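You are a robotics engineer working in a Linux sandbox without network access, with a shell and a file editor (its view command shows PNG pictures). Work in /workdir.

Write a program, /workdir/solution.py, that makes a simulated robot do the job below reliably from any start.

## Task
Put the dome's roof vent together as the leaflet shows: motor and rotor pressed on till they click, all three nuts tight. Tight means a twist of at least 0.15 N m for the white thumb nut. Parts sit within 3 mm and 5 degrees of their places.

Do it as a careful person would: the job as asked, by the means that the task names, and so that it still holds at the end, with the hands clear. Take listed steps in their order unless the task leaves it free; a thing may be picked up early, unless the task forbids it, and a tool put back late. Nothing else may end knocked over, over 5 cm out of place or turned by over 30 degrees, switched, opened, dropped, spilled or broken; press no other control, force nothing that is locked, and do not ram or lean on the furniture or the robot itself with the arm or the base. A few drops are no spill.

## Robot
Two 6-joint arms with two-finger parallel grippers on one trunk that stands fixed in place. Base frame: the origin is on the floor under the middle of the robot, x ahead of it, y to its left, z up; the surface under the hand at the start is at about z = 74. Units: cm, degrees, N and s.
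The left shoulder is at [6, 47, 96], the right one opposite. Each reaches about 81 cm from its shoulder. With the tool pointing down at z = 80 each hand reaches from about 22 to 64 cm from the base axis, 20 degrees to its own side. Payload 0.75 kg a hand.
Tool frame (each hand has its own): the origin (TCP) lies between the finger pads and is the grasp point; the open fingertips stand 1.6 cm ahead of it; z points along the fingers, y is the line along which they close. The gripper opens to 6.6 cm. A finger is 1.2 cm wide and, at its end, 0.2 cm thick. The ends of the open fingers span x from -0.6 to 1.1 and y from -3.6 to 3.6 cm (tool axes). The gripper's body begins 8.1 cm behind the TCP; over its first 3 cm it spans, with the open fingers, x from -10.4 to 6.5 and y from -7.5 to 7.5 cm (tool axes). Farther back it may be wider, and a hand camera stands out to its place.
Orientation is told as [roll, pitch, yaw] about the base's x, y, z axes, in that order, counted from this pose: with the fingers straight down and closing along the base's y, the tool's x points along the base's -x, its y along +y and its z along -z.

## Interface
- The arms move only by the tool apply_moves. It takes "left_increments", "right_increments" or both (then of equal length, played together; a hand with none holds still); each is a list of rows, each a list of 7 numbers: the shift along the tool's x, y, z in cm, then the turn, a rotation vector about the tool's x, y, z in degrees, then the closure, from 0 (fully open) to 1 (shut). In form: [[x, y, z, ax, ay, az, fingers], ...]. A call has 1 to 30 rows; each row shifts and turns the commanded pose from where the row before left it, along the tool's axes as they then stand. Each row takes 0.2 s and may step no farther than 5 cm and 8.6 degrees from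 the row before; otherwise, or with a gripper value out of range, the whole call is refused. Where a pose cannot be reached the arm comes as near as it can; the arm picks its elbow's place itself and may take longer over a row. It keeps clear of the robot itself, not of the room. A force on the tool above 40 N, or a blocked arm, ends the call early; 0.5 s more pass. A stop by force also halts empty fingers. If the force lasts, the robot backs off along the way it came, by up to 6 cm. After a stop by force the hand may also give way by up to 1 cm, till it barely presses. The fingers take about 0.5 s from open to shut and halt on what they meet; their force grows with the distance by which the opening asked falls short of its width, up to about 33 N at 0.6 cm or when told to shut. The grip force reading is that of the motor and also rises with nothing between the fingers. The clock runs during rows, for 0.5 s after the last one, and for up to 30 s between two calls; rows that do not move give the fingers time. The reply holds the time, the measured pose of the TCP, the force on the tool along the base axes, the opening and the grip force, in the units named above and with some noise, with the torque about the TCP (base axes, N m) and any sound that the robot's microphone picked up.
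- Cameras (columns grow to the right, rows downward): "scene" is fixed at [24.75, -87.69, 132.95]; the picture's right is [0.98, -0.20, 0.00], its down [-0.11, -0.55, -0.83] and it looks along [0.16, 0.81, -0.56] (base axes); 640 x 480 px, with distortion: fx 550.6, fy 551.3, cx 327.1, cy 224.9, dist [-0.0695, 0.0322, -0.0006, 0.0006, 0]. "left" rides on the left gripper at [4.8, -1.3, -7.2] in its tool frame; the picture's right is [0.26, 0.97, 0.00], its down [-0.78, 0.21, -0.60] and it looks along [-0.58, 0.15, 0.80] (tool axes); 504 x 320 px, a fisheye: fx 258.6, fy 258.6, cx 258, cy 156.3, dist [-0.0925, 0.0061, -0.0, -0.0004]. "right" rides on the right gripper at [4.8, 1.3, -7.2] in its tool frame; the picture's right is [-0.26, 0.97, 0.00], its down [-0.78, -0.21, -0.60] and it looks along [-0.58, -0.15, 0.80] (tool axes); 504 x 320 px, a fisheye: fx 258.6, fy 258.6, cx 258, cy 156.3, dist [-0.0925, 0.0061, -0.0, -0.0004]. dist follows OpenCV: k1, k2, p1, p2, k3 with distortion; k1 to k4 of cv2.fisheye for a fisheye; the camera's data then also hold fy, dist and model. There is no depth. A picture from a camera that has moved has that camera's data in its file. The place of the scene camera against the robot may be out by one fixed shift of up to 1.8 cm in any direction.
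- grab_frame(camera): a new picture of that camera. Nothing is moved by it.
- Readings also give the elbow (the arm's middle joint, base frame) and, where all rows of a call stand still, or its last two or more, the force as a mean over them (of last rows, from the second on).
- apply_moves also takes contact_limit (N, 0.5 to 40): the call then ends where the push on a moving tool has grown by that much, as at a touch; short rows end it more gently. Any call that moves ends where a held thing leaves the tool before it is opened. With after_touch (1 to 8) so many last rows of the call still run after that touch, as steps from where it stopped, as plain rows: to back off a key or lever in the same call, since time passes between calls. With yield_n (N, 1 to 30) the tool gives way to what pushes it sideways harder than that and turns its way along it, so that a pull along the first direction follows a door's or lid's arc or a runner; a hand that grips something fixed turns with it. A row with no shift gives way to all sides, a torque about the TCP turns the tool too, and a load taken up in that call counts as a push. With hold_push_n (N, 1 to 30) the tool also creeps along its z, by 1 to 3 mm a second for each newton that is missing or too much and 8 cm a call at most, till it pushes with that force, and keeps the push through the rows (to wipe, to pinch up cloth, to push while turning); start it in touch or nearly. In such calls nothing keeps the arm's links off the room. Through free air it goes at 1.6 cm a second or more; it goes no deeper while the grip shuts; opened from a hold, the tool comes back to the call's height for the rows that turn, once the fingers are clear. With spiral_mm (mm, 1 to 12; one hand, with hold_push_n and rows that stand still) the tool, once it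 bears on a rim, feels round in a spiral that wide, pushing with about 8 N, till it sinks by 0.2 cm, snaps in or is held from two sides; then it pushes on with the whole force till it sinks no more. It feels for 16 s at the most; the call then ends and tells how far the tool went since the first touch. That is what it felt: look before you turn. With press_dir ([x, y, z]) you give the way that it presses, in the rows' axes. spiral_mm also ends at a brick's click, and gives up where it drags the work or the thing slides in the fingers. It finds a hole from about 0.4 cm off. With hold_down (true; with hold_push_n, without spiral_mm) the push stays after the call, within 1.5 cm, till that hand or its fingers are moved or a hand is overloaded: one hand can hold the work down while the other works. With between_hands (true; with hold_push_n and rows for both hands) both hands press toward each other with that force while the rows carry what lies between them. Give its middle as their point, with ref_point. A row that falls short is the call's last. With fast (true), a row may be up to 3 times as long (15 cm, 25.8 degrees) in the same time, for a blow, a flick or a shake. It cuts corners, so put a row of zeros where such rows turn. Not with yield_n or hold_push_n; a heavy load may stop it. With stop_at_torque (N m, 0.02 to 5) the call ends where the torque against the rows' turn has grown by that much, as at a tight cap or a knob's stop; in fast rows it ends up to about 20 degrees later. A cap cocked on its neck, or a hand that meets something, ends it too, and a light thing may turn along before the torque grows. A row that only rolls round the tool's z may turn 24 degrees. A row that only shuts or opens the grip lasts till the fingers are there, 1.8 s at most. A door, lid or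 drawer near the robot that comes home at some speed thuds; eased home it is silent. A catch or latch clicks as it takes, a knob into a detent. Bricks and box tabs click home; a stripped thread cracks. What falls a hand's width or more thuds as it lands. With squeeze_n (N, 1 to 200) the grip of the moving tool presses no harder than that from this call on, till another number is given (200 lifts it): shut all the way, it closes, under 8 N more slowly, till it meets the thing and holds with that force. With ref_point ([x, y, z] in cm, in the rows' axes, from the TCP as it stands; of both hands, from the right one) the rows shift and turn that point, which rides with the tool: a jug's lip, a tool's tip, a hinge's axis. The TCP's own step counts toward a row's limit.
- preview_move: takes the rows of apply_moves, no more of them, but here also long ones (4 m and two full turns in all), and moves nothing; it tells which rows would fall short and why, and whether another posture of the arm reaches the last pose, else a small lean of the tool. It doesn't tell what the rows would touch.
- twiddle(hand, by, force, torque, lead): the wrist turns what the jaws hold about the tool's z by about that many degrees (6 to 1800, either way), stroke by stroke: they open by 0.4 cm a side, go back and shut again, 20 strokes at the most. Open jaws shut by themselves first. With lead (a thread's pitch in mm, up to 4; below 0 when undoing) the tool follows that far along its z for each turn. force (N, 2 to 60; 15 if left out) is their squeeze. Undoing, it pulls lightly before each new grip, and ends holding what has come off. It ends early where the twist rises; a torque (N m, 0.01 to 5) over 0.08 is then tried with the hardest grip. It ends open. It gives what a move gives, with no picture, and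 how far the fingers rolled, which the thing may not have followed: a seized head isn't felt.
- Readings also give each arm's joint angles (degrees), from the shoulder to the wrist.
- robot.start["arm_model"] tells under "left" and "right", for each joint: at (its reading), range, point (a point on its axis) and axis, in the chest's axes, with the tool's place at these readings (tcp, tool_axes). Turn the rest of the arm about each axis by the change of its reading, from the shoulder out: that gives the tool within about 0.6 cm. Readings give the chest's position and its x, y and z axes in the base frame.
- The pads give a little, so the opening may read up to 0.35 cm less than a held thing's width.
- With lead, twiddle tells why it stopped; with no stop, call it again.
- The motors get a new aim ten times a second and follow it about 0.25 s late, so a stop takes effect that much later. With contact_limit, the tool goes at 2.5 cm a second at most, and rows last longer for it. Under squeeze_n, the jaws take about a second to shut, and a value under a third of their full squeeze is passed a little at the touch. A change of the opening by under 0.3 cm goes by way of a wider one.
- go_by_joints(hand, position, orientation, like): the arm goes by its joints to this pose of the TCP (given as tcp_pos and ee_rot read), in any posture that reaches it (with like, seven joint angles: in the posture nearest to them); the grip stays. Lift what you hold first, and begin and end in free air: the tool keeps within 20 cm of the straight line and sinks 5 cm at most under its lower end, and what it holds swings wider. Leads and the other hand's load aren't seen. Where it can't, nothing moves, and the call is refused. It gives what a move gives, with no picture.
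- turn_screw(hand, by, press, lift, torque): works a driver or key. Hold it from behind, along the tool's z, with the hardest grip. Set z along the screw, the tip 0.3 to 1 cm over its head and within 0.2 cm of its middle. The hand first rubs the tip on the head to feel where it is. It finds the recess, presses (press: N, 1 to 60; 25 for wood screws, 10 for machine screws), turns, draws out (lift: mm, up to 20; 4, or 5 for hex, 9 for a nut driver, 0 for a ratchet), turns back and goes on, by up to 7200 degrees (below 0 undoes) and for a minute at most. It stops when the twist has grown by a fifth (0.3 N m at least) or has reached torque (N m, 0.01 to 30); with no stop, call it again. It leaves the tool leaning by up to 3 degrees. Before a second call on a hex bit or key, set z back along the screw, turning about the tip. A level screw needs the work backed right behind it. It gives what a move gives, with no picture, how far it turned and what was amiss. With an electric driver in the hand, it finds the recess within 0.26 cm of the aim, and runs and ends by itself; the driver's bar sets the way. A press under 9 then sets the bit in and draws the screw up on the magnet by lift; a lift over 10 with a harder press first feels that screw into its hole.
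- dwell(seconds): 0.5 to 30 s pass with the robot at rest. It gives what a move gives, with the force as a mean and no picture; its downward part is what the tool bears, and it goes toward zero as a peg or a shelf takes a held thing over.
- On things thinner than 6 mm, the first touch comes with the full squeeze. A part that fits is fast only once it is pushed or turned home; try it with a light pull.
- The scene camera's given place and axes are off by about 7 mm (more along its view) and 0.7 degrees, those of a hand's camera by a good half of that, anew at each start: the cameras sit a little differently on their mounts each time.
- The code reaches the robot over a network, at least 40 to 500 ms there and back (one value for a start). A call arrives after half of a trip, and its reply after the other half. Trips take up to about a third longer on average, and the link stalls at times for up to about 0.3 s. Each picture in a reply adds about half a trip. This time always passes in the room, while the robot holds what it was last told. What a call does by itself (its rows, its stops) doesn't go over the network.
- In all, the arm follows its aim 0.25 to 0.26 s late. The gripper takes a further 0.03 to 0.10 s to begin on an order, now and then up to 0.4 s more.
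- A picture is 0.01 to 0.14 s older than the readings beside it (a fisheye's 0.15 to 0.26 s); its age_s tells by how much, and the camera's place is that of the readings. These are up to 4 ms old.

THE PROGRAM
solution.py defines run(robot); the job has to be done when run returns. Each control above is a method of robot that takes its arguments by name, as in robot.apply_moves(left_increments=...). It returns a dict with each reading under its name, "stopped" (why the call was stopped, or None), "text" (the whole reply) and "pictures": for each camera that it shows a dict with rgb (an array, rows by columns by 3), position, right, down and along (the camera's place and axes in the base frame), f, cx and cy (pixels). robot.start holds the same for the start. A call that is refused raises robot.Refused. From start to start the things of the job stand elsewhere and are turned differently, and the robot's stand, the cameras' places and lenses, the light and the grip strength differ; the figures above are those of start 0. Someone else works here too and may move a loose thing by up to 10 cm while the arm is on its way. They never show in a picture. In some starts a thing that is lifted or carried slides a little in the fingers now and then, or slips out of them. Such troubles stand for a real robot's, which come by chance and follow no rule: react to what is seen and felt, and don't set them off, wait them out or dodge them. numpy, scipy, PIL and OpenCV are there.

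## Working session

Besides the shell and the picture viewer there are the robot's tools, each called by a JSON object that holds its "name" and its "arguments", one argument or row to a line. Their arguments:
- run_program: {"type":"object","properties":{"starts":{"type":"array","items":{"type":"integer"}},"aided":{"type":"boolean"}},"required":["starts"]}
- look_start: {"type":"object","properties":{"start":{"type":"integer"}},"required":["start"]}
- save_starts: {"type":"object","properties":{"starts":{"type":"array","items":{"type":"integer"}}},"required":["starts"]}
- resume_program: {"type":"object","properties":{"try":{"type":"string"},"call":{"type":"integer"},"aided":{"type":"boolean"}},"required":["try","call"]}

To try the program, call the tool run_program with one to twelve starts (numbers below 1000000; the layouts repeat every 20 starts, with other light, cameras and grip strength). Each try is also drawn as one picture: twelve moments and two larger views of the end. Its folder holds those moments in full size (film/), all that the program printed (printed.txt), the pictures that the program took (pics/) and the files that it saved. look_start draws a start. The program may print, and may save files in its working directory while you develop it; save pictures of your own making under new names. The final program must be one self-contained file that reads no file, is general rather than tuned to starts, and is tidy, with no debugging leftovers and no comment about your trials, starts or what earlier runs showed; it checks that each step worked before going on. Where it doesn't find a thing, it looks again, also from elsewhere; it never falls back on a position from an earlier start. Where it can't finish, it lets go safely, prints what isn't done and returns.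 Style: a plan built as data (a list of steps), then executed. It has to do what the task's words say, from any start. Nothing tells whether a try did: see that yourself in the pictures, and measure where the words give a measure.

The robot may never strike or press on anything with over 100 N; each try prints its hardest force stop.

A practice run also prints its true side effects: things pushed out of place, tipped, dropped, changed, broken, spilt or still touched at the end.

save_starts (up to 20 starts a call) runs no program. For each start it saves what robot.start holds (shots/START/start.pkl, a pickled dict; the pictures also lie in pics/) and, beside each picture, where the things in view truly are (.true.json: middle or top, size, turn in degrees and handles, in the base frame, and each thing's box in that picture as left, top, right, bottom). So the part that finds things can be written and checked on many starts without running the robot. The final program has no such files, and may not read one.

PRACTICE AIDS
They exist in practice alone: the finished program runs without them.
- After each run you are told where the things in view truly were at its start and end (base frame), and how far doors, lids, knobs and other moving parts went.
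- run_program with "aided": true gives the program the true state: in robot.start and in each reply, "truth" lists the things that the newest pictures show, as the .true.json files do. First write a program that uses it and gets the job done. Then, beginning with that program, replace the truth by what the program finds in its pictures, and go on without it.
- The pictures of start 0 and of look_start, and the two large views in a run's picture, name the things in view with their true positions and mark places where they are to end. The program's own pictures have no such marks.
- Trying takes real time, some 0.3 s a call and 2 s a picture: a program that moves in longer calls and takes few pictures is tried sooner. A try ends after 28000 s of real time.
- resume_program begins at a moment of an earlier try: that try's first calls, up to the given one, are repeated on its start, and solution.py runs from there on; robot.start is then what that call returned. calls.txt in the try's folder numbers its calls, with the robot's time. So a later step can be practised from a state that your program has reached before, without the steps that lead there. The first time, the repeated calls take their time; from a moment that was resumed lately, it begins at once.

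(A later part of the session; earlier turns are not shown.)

```bash
cd /workdir; ls runs/025_start2; grep -v "^   [0-9]* gauge" runs/025_start2/out.txt | cut -c1-200 | head -150
```

```text
calls.txt
ck0.pkl
ck1.pkl
ck2.pkl
ck3.pkl
ck4.pkl
ck5.pkl
ck6.pkl
ck7.pkl
ck8.pkl
film
film.png
log.pkl
moves.txt
out.txt
pics
printed.txt
solution.py
[(True, array([ 4.73,  1.34, -6.89])), (True, array([ 5.67, -1.18, -7.8 ]))]
CHECK 0 0 t 0 real 0 lag [-0.2 -1.7 -0.4 -0.3 -0.4 -0.3  0.2  0.2  0.6  0.3  0.3  0.3]
== find the housing and the parts
   5 overlook True 0.86/382  TRUE [47.8, -12.7, 77.8] y-93 t0 b[ 0.1 -0.1 -2.6 -1.8]
   7 notice  s[ 53.7 -34.6] r[ 39.3 -37.4] n[32.8  2.1] n[33.6 -6.8]   
   9 notice  h[52.5  3.7] s[ 52.7 -35. ] r[ 38.6 -37.5] m[ 28.7 -20.8] n[32.1  2.1] n[37.7  8.1] n[32.9 -6.9]   
CHECK 1 9 t 14.2 real 20 lag [-0.2 -1.4 -0.5 -0.2 -0.3 -0.4  0.2  0.5  0.5  0.4  0.3  0.2]
== press the motor into its cup till it clicks
> 9 14.2 take right motor [ 28.69 -20.77  74.34] y0.0 t[ 0. -0.]
   19 take  r0.78 r0.53 r0.78 0.79/105 0.85/106 0.91/76 G [ 0.38 -0.    2.85] [-0.1  0.3] TRUE [28.5, -20.2, 75.8] y-94 t0 | [47.8, -12.7, 77.8] y-93 t0 
> 20 28.0 insert [0. 0. 0.] 22.71 0.25
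   ! 29 35.0 apply_moves {'heard': 'snap'}
> 29 35.0 let_go right 5
   34 sits [-0.01  0.    0.78] y0.0 t[-0.1  0. ] 0.83/333  TRUE [47.8, -12.7, 76.5] y-120 t0 | [47.8, -12.7, 77.8] y-93 t0 
CHECK 2 34 t 40.3 real 61 lag [-0.1 -1.8 -0.3 -0.1 -0.3 -0.3  0.2  0.3  0.4  0.6  0.2  0.1]
== press the rotor onto the shaft till it clicks
> 34 40.3 take right rotor [ 38.58 -37.48  74.15] y-7.1 t[ 0. -0.]
   43 take  r0.86 r0.86 0.86/105 0.81/101 0.85/75 G [ 0.49 -0.01  2.82] [-0.1  0.2] TRUE [39.4, -36.2, 75.0] y-76 t0 | [47.8, -12.7, 77.8] y-93 t0 
> 44 52.1 insert [0. 0. 0.] 22.87 0.60
   ! 59 63.4 apply_moves {'heard': 'snap'}
> 59 63.4 let_go right 5
   64 sits [-0.02 -0.    3.27] y3.6 t[-0.1 -0. ] 0.83/277  TRUE [47.8, -12.6, 78.3] y-72 t0 | [47.9, -12.7, 77.8] y-93 t0 
CHECK 3 64 t 68.1 real 111 lag [-0.  -2.2 -0.  -0.4 -0.6 -0.1  0.2  0.   0.8  0.3 -0.1  0.3]
== set the screen on its ledge
> 64 68.1 take right screen [ 52.75 -35.03  73.35] y0.0 t[-0.  0.]
   66 take RAISED r0.52  TRUE [52.7, -32.2, 75.4] y-90 t0 | [47.9, -12.7, 77.8] y-93 t0 
set the screen on its ledge: the screen was no longer where it had been seen
> 66 71.7 recover
> 66 71.7 let_go right 5
   71 overlook True 0.82/287  TRUE [47.9, -12.7, 77.8] y-93 t0 b[-0.   0.2 -2.6 -2.2]
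   73 notice  h[52.5  3.7] n[37.7  8.1] s[ 53.7 -34.5] n[32.9  2.2] n[33.7 -6.8]   
> 73 81.2 take right screen [ 53.68 -34.53  73.06] y-0.0 t[0. 0.]
   82 take  r0.66 r0.54 0.64/100 0.62/91 0.69/80 G [-0.01  5.61  3.61] [ 4.1 -6.4] TRUE [53.3, -31.8, 75.4] y-98 t0 | [47.9, -12.7, 77.8] y-93 t0 
> 83 93.9 insert [0. 0. 0.] 22.84 0.60
> 95 103.6 let_go right 5
   100 sits [0.03 0.04 3.46] y-0.0 t[0.2 0. ] 0.84/182  TRUE [47.9, -12.7, 78.8] y-89 t0 | [47.9, -12.7, 77.8] y-93 t0 
CHECK 4 100 t 108.4 real 168 lag [-0.1 -2.1 -0.1 -0.5 -0.7 -0.1  0.2  0.1  1.   0.2 -0.   0.4]
== set the hood on the studs
> 100 108.4 take right hood [52.54  3.66 74.03] y-3.8 t[-0. -0.]
   113 take  r0.93 0.93/209 0.90/182 0.91/175 G [1.21 0.02 2.27] [-32.7  -1.3] TRUE [50.5, 5.9, 75.0] y-90 t0 | [47.9, -12.7, 77.8] y-93 t0 
> 114 124.2 stand_by
> 115 127.8 insert [0. 0. 0.] 62.93 0.60
> 137 141.9 let_go right 5
> 140 145.3 stand_by
   141 sits [-0.07 -0.06  6.29] y0.1 t[-0.1  0.1] 0.76/266 0.72/101 0.72/101  TRUE [47.7, -12.7, 81.2] y-93 t0 | [47.7, -12.7, 77.8] y-93 t0 
CHECK 5 141 t 145.3 real 231 lag [-0.1 -2.1 -0.3 -0.2 -0.5 -0.2  0.2  0.4  0.7  0.4  0.2  0.3]
== screw the first nut tight
> 141 145.3 start_nut 2
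> 141 145.3 take right nut [33.66 -6.76 74.06] y-0.0 t[-0. -0.]
   150 take  r0.87 r0.87 0.90/77 0.86/77 0.89/52 G [ 0.33 -0.    1.98] [ 0.8 -0.1] TRUE [31.7, -5.9, 74.9] y-105 t0 | [47.7, -12.7, 77.8] y-93 t0 
> 152 161.1 insert [-3.4  -5.89  0.  ] 201.11 0.28
   173 stroke False  G [ 0.45 -0.01  1.99] [ 1.8 -0.1] TRUE [44.1, -18.5, 82.0] y78 t0 | [47.8, -12.8, 77.8] y-93 t0 
   177 see_nut True 0.90/144 0.58/77  TRUE [44.1, -18.5, 82.0] y78 t0 | [47.8, -12.8, 77.8] y-93 t0 
   181 stroke False  G [0.1  0.   2.27] [0.2 0.2] TRUE [44.1, -18.7, 81.9] y122 t0 | [47.9, -13.0, 77.8] y-93 t0 
   185 see_nut True 0.89/146 0.65/77  TRUE [44.1, -18.7, 81.9] y122 t0 | [47.9, -13.0, 77.8] y-93 t0 
   189 stroke False  G [0.31 0.   2.28] [ 0.1 -0.3] TRUE [44.1, -18.7, 81.8] y166 t0 | [47.9, -13.1, 77.8] y-94 t0 
   193 see_nut True 0.88/143 0.61/77  TRUE [44.1, -18.7, 81.8] y166 t0 | [47.9, -13.1, 77.8] y-94 t0 
   197 stroke False  G [0.22 0.   2.17] [-0.1  0.1] TRUE [44.0, -18.9, 81.7] y-147 t0 | [48.1, -13.4, 77.8] y-97 t0 
   201 see_nut True 0.88/134 0.63/78  TRUE [44.0, -18.9, 81.7] y-148 t0 | [48.1, -13.4, 77.8] y-97 t0 
   205 stroke False  G [0.17 0.   2.35] [ 0.4 -0.1] TRUE [43.9, -18.9, 81.6] y-103 t0 | [48.1, -13.5, 77.8] y-99 t0 
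   209 see_nut True 0.87/136 0.60/77  TRUE [43.9, -18.9, 81.6] y-103 t0 | [48.1, -13.5, 77.8] y-99 t0 
   215 stroke False  G [0.3  0.   2.27] [-0.5 -0.2] TRUE [43.9, -18.9, 81.6] y-58 t0 | [48.2, -13.6, 77.8] y-99 t0 
   219 see_nut True 0.86/135 0.64/78  TRUE [43.9, -18.9, 81.6] y-59 t0 | [48.2, -13.6, 77.8] y-99 t0 
   ! 227 272.7 apply_moves {'stopped': 'stopped in row 10 (right hand): the torque grew by the amount asked; the commanded pose is now the measured one'}
   243 stroke False  G [0.15 0.   2.17] [-0.7 -0.9] TRUE [43.9, -18.8, 81.5] y3 t0 | [48.2, -13.5, 77.8] y-99 t0 
   247 see_nut True 0.87/132 0.62/78  TRUE [43.9, -18.8, 81.5] y3 t0 | [48.2, -13.5, 77.8] y-99 t0 
   ! 252 298.3 apply_moves {'stopped': 'stopped in row 3 (right hand): the torque grew by the amount asked; the commanded pose is now the measured one'}
   258 stroke True  G [0.25 0.   2.23] [ 0.1 -0. ] TRUE [43.9, -18.8, 81.5] y2 t0 | [48.2, -13.5, 77.8] y-99 t0 
> 259 304.0 let_go right 5
CHECK 6 263 t 309.7 real 589 lag [-0.1 -1.9 -0.4 -0.1 -0.4  0.1  0.2  0.5  0.7  0.3  0.2  0.7]
== screw the second nut tight
> 263 309.7 start_nut 1
> 263 309.7 take right nut [32.87  2.18 73.99] y0.0 t[-0.  0.]
   276 take  r0.85 r0.94 r0.85 0.89/78 0.86/78 0.86/52 G [ 0.07 -0.02  2.23] [1.3 0.2] TRUE [30.2, 2.8, 74.9] y-94 t0 | [48.2, -13.5, 77.8] y-99 t0 
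> 278 326.8 insert [-3.4   5.89  0.  ] 208.02 0.28
   299 stroke False  G [ 0.04 -0.03  2.29] [1.3 0.1] TRUE [45.9, -7.2, 82.0] y85 t0 | [48.3, -13.6, 77.8] y-99 t0 
   303 see_nut True 0.86/136 0.54/78  TRUE [45.9, -7.2, 82.0] y84 t0 | [48.3, -13.6, 77.8] y-99 t0 
   309 stroke False  G [0.38 0.   2.26] [-0.5 -0. ] TRUE [45.9, -7.2, 81.9] y130 t0 | [48.3, -13.6, 77.8] y-99 t0 
   313 see_nut True 0.88/133 0.59/77  TRUE [45.9, -7.2, 81.9] y130 t0 | [48.3, -13.5, 77.8] y-100 t0 
   317 stroke False  G [0.16 0.   2.31] [ 0.2 -1. ] TRUE [46.0, -7.1, 81.8] y175 t0 | [48.3, -13.5, 77.8] y-100 t0 
   321 see_nut True 0.87/130 0.56/78  TRUE [46.0, -7.1, 81.8] y175 t0 | [48.3, -13.5, 77.8] y-100 t0 
   325 stroke False  G [0.28 0.   2.14] [-0.3  0. ] TRUE [46.0, -7.1, 81.7] y-140 t0 | [48.3, -13.5, 77.8] y-100 t0 
   329 see_nut True 0.88/136 0.52/78  TRUE [46.0, -7.1, 81.7] y-140 t0 | [48.3, -13.5, 77.8] y-100 t0 
   334 stroke False  G [0.26 0.   2.09] [-0.4 -0.2] TRUE [46.0, -7.2, 81.6] y-94 t0 | [48.3, -13.6, 77.8] y-100 t0 
   338 see_nut True 0.87/130 0.55/78  TRUE [46.0, -7.2, 81.6] y-95 t0 | [48.3, -13.6, 77.8] y-100 t0 
   343 stroke False  G [0.33 0.   2.1 ] [-0.1  0.1] TRUE [46.0, -7.2, 81.6] y-49 t0 | [48.3, -13.6, 77.8] y-100 t0 
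   347 see_nut True 0.88/128 0.49/77  TRUE [46.0, -7.2, 81.6] y-49 t0 | [48.3, -13.6, 77.8] y-100 t0 
   355 stroke False  G [0.18 0.   2.12] [ 0.4 -0.6] TRUE [46.1, -7.1, 81.5] y7 t0 | [48.3, -13.6, 77.8] y-101 t0 
   359 see_nut True 0.88/122 0.53/77  TRUE [46.1, -7.1, 81.5] y7 t0 | [48.3, -13.6, 77.8] y-101 t0 
   ! 363 451.1 apply_moves {'stopped': 'stopped in row 3 (right hand): the torque grew by the amount asked; the commanded pose is now the measured one'}
   371 stroke True  G [0.34 0.   2.1 ] [-0.1  0.2] TRUE [46.2, -7.2, 81.5] y6 t0 | [48.3, -13.6, 77.8] y-101 t0 
> 372 458.7 let_go right 5
CHECK 7 376 t 464.8 real 887 lag [-0.3 -1.9 -0.5 -0.  -0.6  0.3  0.   0.8  0.7  0.2  0.2  0.8]
== screw the third nut tight
> 376 464.8 start_nut 0
> 376 464.8 take left nut [37.66  8.1  74.06] y0.0 t[-0.  0.]
   385 take  r0.89 r0.51 r0.52 r0.58 0.87/77 0.83/77 0.85/50  TRUE [35.6, 9.3, 74.8] y-68 t0 | [48.3, -13.6, 77.8] y-101 t0 
> 385 476.0 put_down left
> 392 483.6 let_go left 5
> 395 487.0 take right nut [33.24  1.82 73.99] y-8.9 t[-0.  0.]
   408 take  r0.93 r0.93 0.89/78 0.87/78 0.89/54 G [ 0.15 -0.01  2.2 ] [1.2 0.2] TRUE [33.4, 2.5, 74.9] y-81 t0 | [48.3, -13.6, 77.8] y-101 t0 
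> 410 508.5 insert [6.8 0.  0. ] 196.63 0.28
   432 stroke False  G [ 0.17 -0.02  2.17] [1.4 0.5] TRUE [55.1, -15.2, 82.0] y74 t0 | [48.4, -13.8, 77.8] y-102 t0 
   436 see_nut True 0.82/198 0.59/77  TRUE [55.1, -15.2, 82.0] y74 t0 | [48.4, -13.8, 77.8] y-102 t0 
   440 stroke False  G [0.2  0.   2.35] [ 0.2 -0. ] TRUE [55.1, -15.3, 81.9] y119 t0 | [48.5, -13.8, 77.8] y-103 t0 
   444 see_nut True 0.80/190 0.61/77  TRUE [55.2, -15.3, 81.9] y119 t0 | [48.5, -13.9, 77.8] y-103 t0 
   449 stroke False  G [0.35 0.   2.05] [-0.1 -0.3] TRUE [55.2, -15.4, 81.8] y163 t0 | [48.6, -13.9, 77.8] y-103 t0 
   453 see_nut True 0.78/189 0.57/78  TRUE [55.2, -15.5, 81.8] y163 t0 | [48.6, -13.9, 77.8] y-103 t0 
   459 stroke False  G [0.2  0.   2.13] [-0.1  0.5] TRUE [55.2, -15.7, 81.7] y-165 t0 | [48.6, -14.0, 77.8] y-104 t0 
   463 see_nut True 0.82/183 0.58/77  TRUE [55.4, -15.7, 81.7] y-164 t0 | [48.8, -14.1, 77.8] y-104 t0 
   466 stroke False  G [0.23 0.   2.23] [-0.   0.2] TRUE [55.4, -15.8, 81.6] y-133 t0 | [48.8, -14.1, 77.8] y-104 t0 
   470 see_nut True 0.80/185 0.59/77  TRUE [55.5, -15.7, 81.6] y-133 t0 | [48.9, -14.0, 77.8] y-104 t0 
   476 stroke False  G [0.29 0.   1.92] [-0.7 -0.3] TRUE [55.5, -15.7, 81.5] y-106 t0 | [48.9, -14.1, 77.8] y-104 t0 
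   480 see_nut True 0.81/188 0.62/77  TRUE [55.7, -15.7, 81.5] y-107 t0 | [49.1, -14.1, 77.8] y-104 t0 
   ! 486 615.5 apply_moves {'stopped': 'stopped in row 15 (right hand): the torque grew by the amount asked; the commanded pose is now the measured one'}
   ! 500 628.8 apply_moves {'stopped': 'stopped in row 3 (right hand): the torque grew by the amount asked; the commanded pose is now the measured one'}
   508 stroke True  G [0.2  0.   2.23] [-0.5 -0.6] TRUE [55.8, -15.8, 81.5] y21 t0 | [49.2, -14.0, 77.8] y-105 t0 
screw the third nut tight: the nut was not seen to sit well in the fingers
> 509 636.1 recover
> 510 637.9 put_down right
   ! 511 641.7 apply_moves {'stopped': 'stopped in row 14 (right hand): the force on the tool passed its limit at 50 N (the readings are from after the stop); the commanded pose is now the measured on
screw the third nut tight: the right hand was stopped (stopped in row 14 (right hand): the force on the tool passed its limit at 50 N (the readings are from after the stop); the commanded pose is now 
Not done: screw the third nut tight; take the hands clear
CHECK 8 511 t 641.7 real 1198 lag [-0.2 -2.6  0.5 -0.5 -1.1  0.6  0.2  0.2  1.9  0.  -0.4  1.1]
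== take the hands clear
> 511 641.7 recover
> 512 643.1 put_down right
   ! 513 645.0 apply_moves {'stopped': 'stopped in row 5 (right hand): the force on the tool passed its limit at 60 N (the readings are from after the stop); the commanded pose is now the measured one
take the hands clear: the right hand was stopped (stopped in row 5 (right hand): the force on the tool passed its limit at 60 N (the readings are from after the stop); the commanded pose is now the me
> 513 645.0 recover
> 514 646.4 put_down right
   ! 515 648.3 apply_moves {'stopped': 'stopped in row 5 (right hand): the force on the tool passed its limit at 49 N (the readings are from after the stop); the commanded pose is now the measured one
take the hands clear: the right hand was stopped (stopped in row 5 (right hand): the force on the tool passed its limit at 49 N (the readings are from after the stop); the commanded pose is now the me
```

View /workdir/start0/pics/000_scene.png

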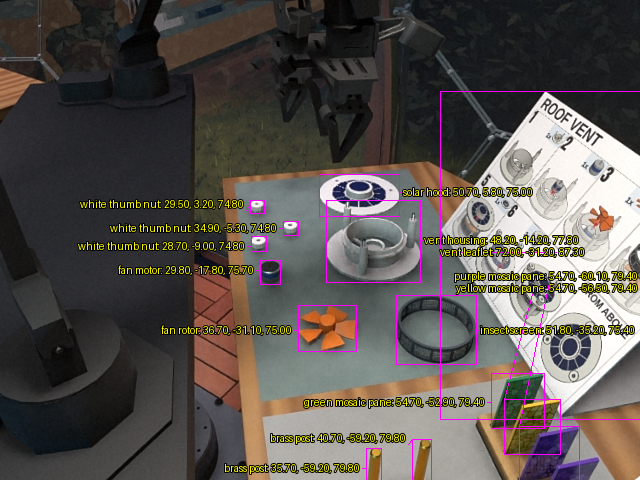

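```bash
cd /workdir; awk '($1>=222 && $1<=259) || ($1>=361 && $1<=372)' runs/025_start2/moves.txt | sed -e 's/ents=//; s/oint=\[[^]]*\]//' | cut -c1-190
```

```text
222 249.9 stroke/bear/move r 2 [43.73, -19.31, 82.78] [-2.7, -2.6, -160.8] F [-4.7, -4.4, 12.8] T [0.05, -0.18, -0.01] w 2.35 26.9 
223 251.5 fasten/stroke/roll r 5  rque=0.25 [43.9, -19.01, 82.75] [2.9, -2.3, 93.7] F [-4.5, -3.0, 6.4] T [0.19, -0.3, 0.01] w 2.35 26.6 
224 252.9 stroke/bear/move r 4 [43.93, -19.0, 82.72] [2.9, -2.4, 93.6] F [-3.7, -4.6, 18.7] T [-0.27, 0.19, -0.02] w 2.35 27.2 
225 260.3 fasten/stroke/roll r 30  rque=0.15 [44.21, -19.17, 82.47] [2.6, 2.4, 4.3] F [-4.9, -4.9, 12.6] T [0.03, -0.17, 0.04] w 2.24 26.8 
226 268.1 fasten/stroke/roll r 30  rque=0.15 [44.01, -19.48, 82.34] [-2.8, 2.3, -85.2] F [-6.5, -7.2, 14.3] T [0.17, -0.13, 0.18] w 2.24 26.4 
227 272.7 fasten/stroke/roll r 12  rque=0.15 [43.87, -19.45, 82.34] [-3.4, 0.7, -111.0] F [-3.1, -2.7, 2.3] T [0.13, -0.25, -0.1] w 2.24 26.7 {'stopped': 'stopped in row 10 (right hand): the
228 274.1 wring/bear/move r 4 [43.89, -19.45, 82.33] [-3.2, 1.0, -110.8] F [-4.2, -4.4, 21.4] T [-0.19, 0.28, -0.07] w 2.24 26.5 
229 274.9 stroke/wring/roll r 1  [43.89, -19.46, 82.33] [-3.1, 1.3, -110.9] F [-0.9, -1.9, 20.3] T [-0.37, 0.16, 0.12] w 2.24 26.8 
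230 275.7 stroke/wring/roll r 1  [43.89, -19.46, 82.33] [-3.1, 1.3, -110.9] F [-2.0, -1.7, 18.5] T [-0.18, 0.13, 0.23] w 2.24 27.0 
231 276.5 stroke/wring/roll r 1  [43.89, -19.46, 82.33] [-3.1, 1.3, -111.1] F [-1.3, -1.8, 17.9] T [-0.16, 0.2, 0.3] w 2.24 26.9 
232 277.3 stroke/wring/roll r 1  [43.89, -19.46, 82.33] [-3.1, 1.3, -111.6] F [-1.7, -1.9, 18.2] T [-0.2, 0.21, 0.38] w 2.24 27.1 
233 278.4 fasten/stroke/wring r onds=0.5 [43.88, -19.46, 82.33] [-3.1, 1.3, -112.0] F [-1.8, -0.2, 17.6] T [-0.22, 0.17, 0.3] w 2.24 26.9 
234 279.3 stroke/wring/roll r 1  [43.88, -19.46, 82.33] [-3.1, 1.3, -112.5] F [-3.7, -4.2, 17.4] T [-0.12, 0.1, 0.36] w 2.24 26.9 
235 280.4 fasten/stroke/wring r onds=0.5 [43.88, -19.45, 82.33] [-3.0, 1.2, -112.9] F [-3.4, -2.6, 17.5] T [-0.1, 0.11, 0.27] w 2.24 26.7 
236 281.2 stroke/wring/roll r 1  [43.88, -19.46, 82.32] [-3.0, 1.2, -113.2] F [-1.6, -1.0, 18.2] T [-0.17, 0.18, 0.38] w 2.24 26.8 
237 282.3 fasten/stroke/wring r onds=0.5 [43.88, -19.45, 82.32] [-3.0, 1.2, -113.6] F [-1.0, -1.4, 18.9] T [-0.2, 0.2, 0.29] w 2.24 26.8 
238 283.1 stroke/wring/roll r 1  [43.88, -19.45, 82.32] [-3.0, 1.2, -113.9] F [-2.0, -1.5, 17.3] T [-0.18, 0.21, 0.29] w 2.24 27.3 
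239 283.9 stroke/wring/roll r 1  [43.88, -19.45, 82.32] [-3.0, 1.2, -114.3] F [-2.0, -1.7, 18.9] T [-0.21, 0.23, 0.37] w 2.24 27.2 
240 285.0 fasten/stroke/wring r onds=0.5 [43.87, -19.45, 82.32] [-3.0, 1.2, -114.7] F [-1.7, -2.2, 19.1] T [-0.22, 0.22, 0.3] w 2.24 27.0 
241 285.8 stroke/wring/roll r 1  [43.87, -19.45, 82.32] [-3.0, 1.2, -115.1] F [-1.0, -1.5, 18.1] T [-0.16, 0.2, 0.35] w 2.24 26.2 
242 286.6 stroke/wring/roll r 1  [43.87, -19.45, 82.32] [-3.0, 1.2, -115.7] F [-1.0, -1.5, 19.0] T [-0.21, 0.14, 0.41] w 2.24 26.9 
243 287.7 fasten/stroke/wring r onds=0.5 [43.87, -19.45, 82.32] [-3.0, 1.2, -116.2] F [-2.2, -2.1, 18.2] T [-0.23, 0.14, 0.26] w 2.24 26.9 
244 288.5 regrip_nut/bear/move r 1 [43.85, -19.45, 82.32] [-3.0, 1.2, -116.2] F [3.8, 3.9, 3.6] T [-0.36, 0.23, -0.11] w 2.24 26.9 
245 289.5 fasten/regrip_nut/grip r 1 [43.9, -19.49, 82.35] [-2.8, 1.3, -116.0] F [0.6, 0.3, -0.9] T [0.07, 0.0, -0.04] w 4.54 0.0 
246 292.9 fasten/regrip_nut/roll r 14  [43.87, -19.41, 82.38] [-3.1, -1.1, -162.5] F [4.8, 4.0, -0.7] T [-0.13, 0.09, 0.02] w 4.54 0.0 
248 294.0 regrip_nut/settle/move r 1 [43.46, -19.46, 82.59] [-1.6, -2.1, -160.6] F [-6.6, -4.2, 0.1] T [0.14, -0.15, -0.01] w 4.54 0.1 
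249 294.8 regrip_nut/settle/move r 1 [43.57, -19.39, 82.78] [-1.6, -2.0, -160.7] F [-6.3, -4.2, 1.1] T [0.04, -0.22, 0.04] w 4.54 0.1 
250 295.8 fasten/regrip_nut/grip r 1 [43.56, -19.37, 82.82] [-1.8, -2.2, -160.8] F [-3.2, 0.2, 0.4] T [-0.17, 0.01, 0.13] w 2.24 27.2 
251 297.2 stroke/bear/move r 4 [43.58, -19.38, 82.78] [-1.9, -1.7, -160.7] F [-1.5, -2.6, 19.6] T [-0.19, 0.2, 0.09] w 2.24 27.3 
252 298.3 fasten/stroke/roll r 30  rque=0.15 [43.6, -19.36, 82.76] [-1.8, -1.6, -161.7] F [1.3, 1.5, 2.3] T [0.08, -0.04, -0.17] w 2.24 27.3 {'stopped': 'stopped in row 3 (right hand): the t
253 299.7 wring/bear/move r 4 [43.62, -19.37, 82.73] [-1.9, -1.0, -161.4] F [-0.6, -1.3, 18.1] T [-0.16, 0.21, 0.07] w 2.24 26.8 
254 300.5 stroke/wring/roll r 1  [43.62, -19.36, 82.74] [-1.9, -1.0, -161.4] F [-5.9, -5.5, 16.7] T [-0.04, 0.0, 0.09] w 2.24 27.3 
255 301.3 stroke/wring/roll r 1  [43.62, -19.37, 82.73] [-1.9, -1.0, -161.5] F [-1.2, -1.1, 18.2] T [-0.13, 0.18, 0.32] w 2.24 27.1 
256 302.1 stroke/wring/roll r 1  [43.62, -19.36, 82.73] [-1.9, -1.0, -161.9] F [-1.6, -0.4, 17.8] T [-0.22, 0.15, 0.34] w 2.24 26.7 
257 302.9 stroke/wring/roll r 1  [43.62, -19.36, 82.73] [-1.9, -1.0, -162.1] F [-5.9, -4.0, 15.7] T [-0.06, -0.2, 0.36] w 2.24 26.7 
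258 304.0 fasten/stroke/wring r onds=0.5 [43.62, -19.36, 82.73] [-1.9, -1.0, -162.5] F [-1.6, -1.9, 15.2] T [-0.19, 0.15, 0.36] w 2.24 27.2 
361 448.4 fasten/regrip_nut/grip r 1 [45.89, -7.96, 82.76] [-1.7, -2.5, -152.4] F [-4.3, -4.1, 2.2] T [0.02, 0.13, -0.02] w 2.24 26.6 
362 449.9 stroke/bear/move r 4 [45.93, -7.93, 82.73] [-1.8, -2.4, -152.5] F [0.1, -1.7, 20.1] T [-0.25, 0.09, -0.1] w 2.24 26.9 
363 451.1 fasten/stroke/roll r 30  rque=0.15 [45.97, -7.86, 82.64] [-1.8, -2.2, -155.8] F [-2.0, -1.5, -1.3] T [0.11, -0.2, -0.16] w 2.24 26.8 {'stopped': 'stopped in row 3 (right hand): the
364 452.5 wring/bear/move r 4 [46.0, -7.85, 82.63] [-1.9, -2.0, -155.6] F [-0.1, 0.1, 17.1] T [-0.28, 0.14, 0.08] w 2.24 26.6 
365 453.2 stroke/wring/roll r 1  [46.02, -7.84, 82.59] [-2.0, -1.9, -155.8] F [0.6, 1.5, 18.5] T [-0.26, 0.1, 0.16] w 2.24 27.8 
366 454.1 stroke/wring/roll r 1  [46.04, -7.83, 82.54] [-2.0, -1.8, -156.3] F [1.5, 1.7, 16.2] T [-0.23, 0.11, 0.18] w 2.24 26.8 
367 454.9 stroke/wring/roll r 1  [46.04, -7.82, 82.54] [-2.0, -1.8, -156.5] F [-6.0, -6.4, 12.6] T [0.05, -0.12, 0.29] w 2.24 26.5 
368 455.6 stroke/wring/roll r 1  [46.04, -7.82, 82.54] [-2.0, -1.8, -157.0] F [-4.5, -5.9, 10.8] T [-0.05, 0.01, 0.41] w 2.24 27.6 
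369 456.8 fasten/stroke/wring r onds=0.5 [46.04, -7.82, 82.54] [-1.9, -1.8, -157.2] F [-4.9, -5.2, 10.6] T [0.02, -0.04, 0.26] w 2.24 26.7 
370 457.6 stroke/wring/roll r 1  [46.05, -7.83, 82.51] [-1.9, -1.8, -157.7] F [2.6, 1.9, 13.7] T [-0.19, 0.15, 0.38] w 2.24 26.2 
371 458.7 fasten/stroke/wring r onds=0.5 [46.05, -7.83, 82.51] [-1.9, -1.8, -157.9] F [1.5, 1.6, 14.8] T [-0.2, 0.13, 0.32] w 2.24 27.4 
```

```bash
cd /workdir; grep -h "grip " runs/0[12]*/moves.txt | awk '{for(i=1;i<=NF;i++) if($i=="w") print FILENAME, $(i+2)}' | awk '$2>15{print int($2)}' | sort -n | uniq -c | tr '\n' ';'; for d in runs/0[12]*; do echo -n "$d "; grep -h " w " $d/moves.txt 2>/dev/null | awk '{for(i=1;i<=NF;i++) if($i=="w" && $(i+2)>15) {s+=$(i+2);n++}} END{if(n) printf "%.1f", s/n}'; echo; done | tr '\n' ' '; cat runs/025_start2/printed.txt | tail -5 | cut -c1-600
```

```text
     12 26;     19 27;     10 32;      7 33;runs/010_start1 32.9 runs/011_start1  runs/011_start2  runs/012_start1 25.3 runs/013_start1 32.3 runs/014_start1 24.8 runs/015_start1 32.7 runs/016_start0  runs/016_start1  runs/017_start0  runs/018_start0 33.1 runs/018_start1 33.1 runs/019_start0 33.0 runs/020_start0 32.9 runs/021_start22  runs/021_start25  runs/021_start26  runs/021_start28  runs/021_start31  runs/021_start34  runs/022_start0 32.7 runs/022_start2 27.0 runs/023_start0 32.8 runs/023_start2 27.0 runs/024_start0 32.9 runs/024_start2 27.1 runs/025_start0  runs/025_start2 26.9 set the screen on its ledge: the screen was no longer where it had been seen
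screw the third nut tight: the nut was not seen to sit well in the fingers
screw the third nut tight: the right hand was stopped (stopped in row 14 (right hand): the force on the tool passed its limit at 5Not done: screw the third nut tight; take the hands clear
take the hands clear: the right hand was stopped (stopped in row 5 (right hand): the force on the tool passed its limit at 60 N (ttake the hands clear: the right hand was stopped (stopped in row 5 (right hand): the force on the tool passed its limit at 49 N (t real 1222 cpu 17
```

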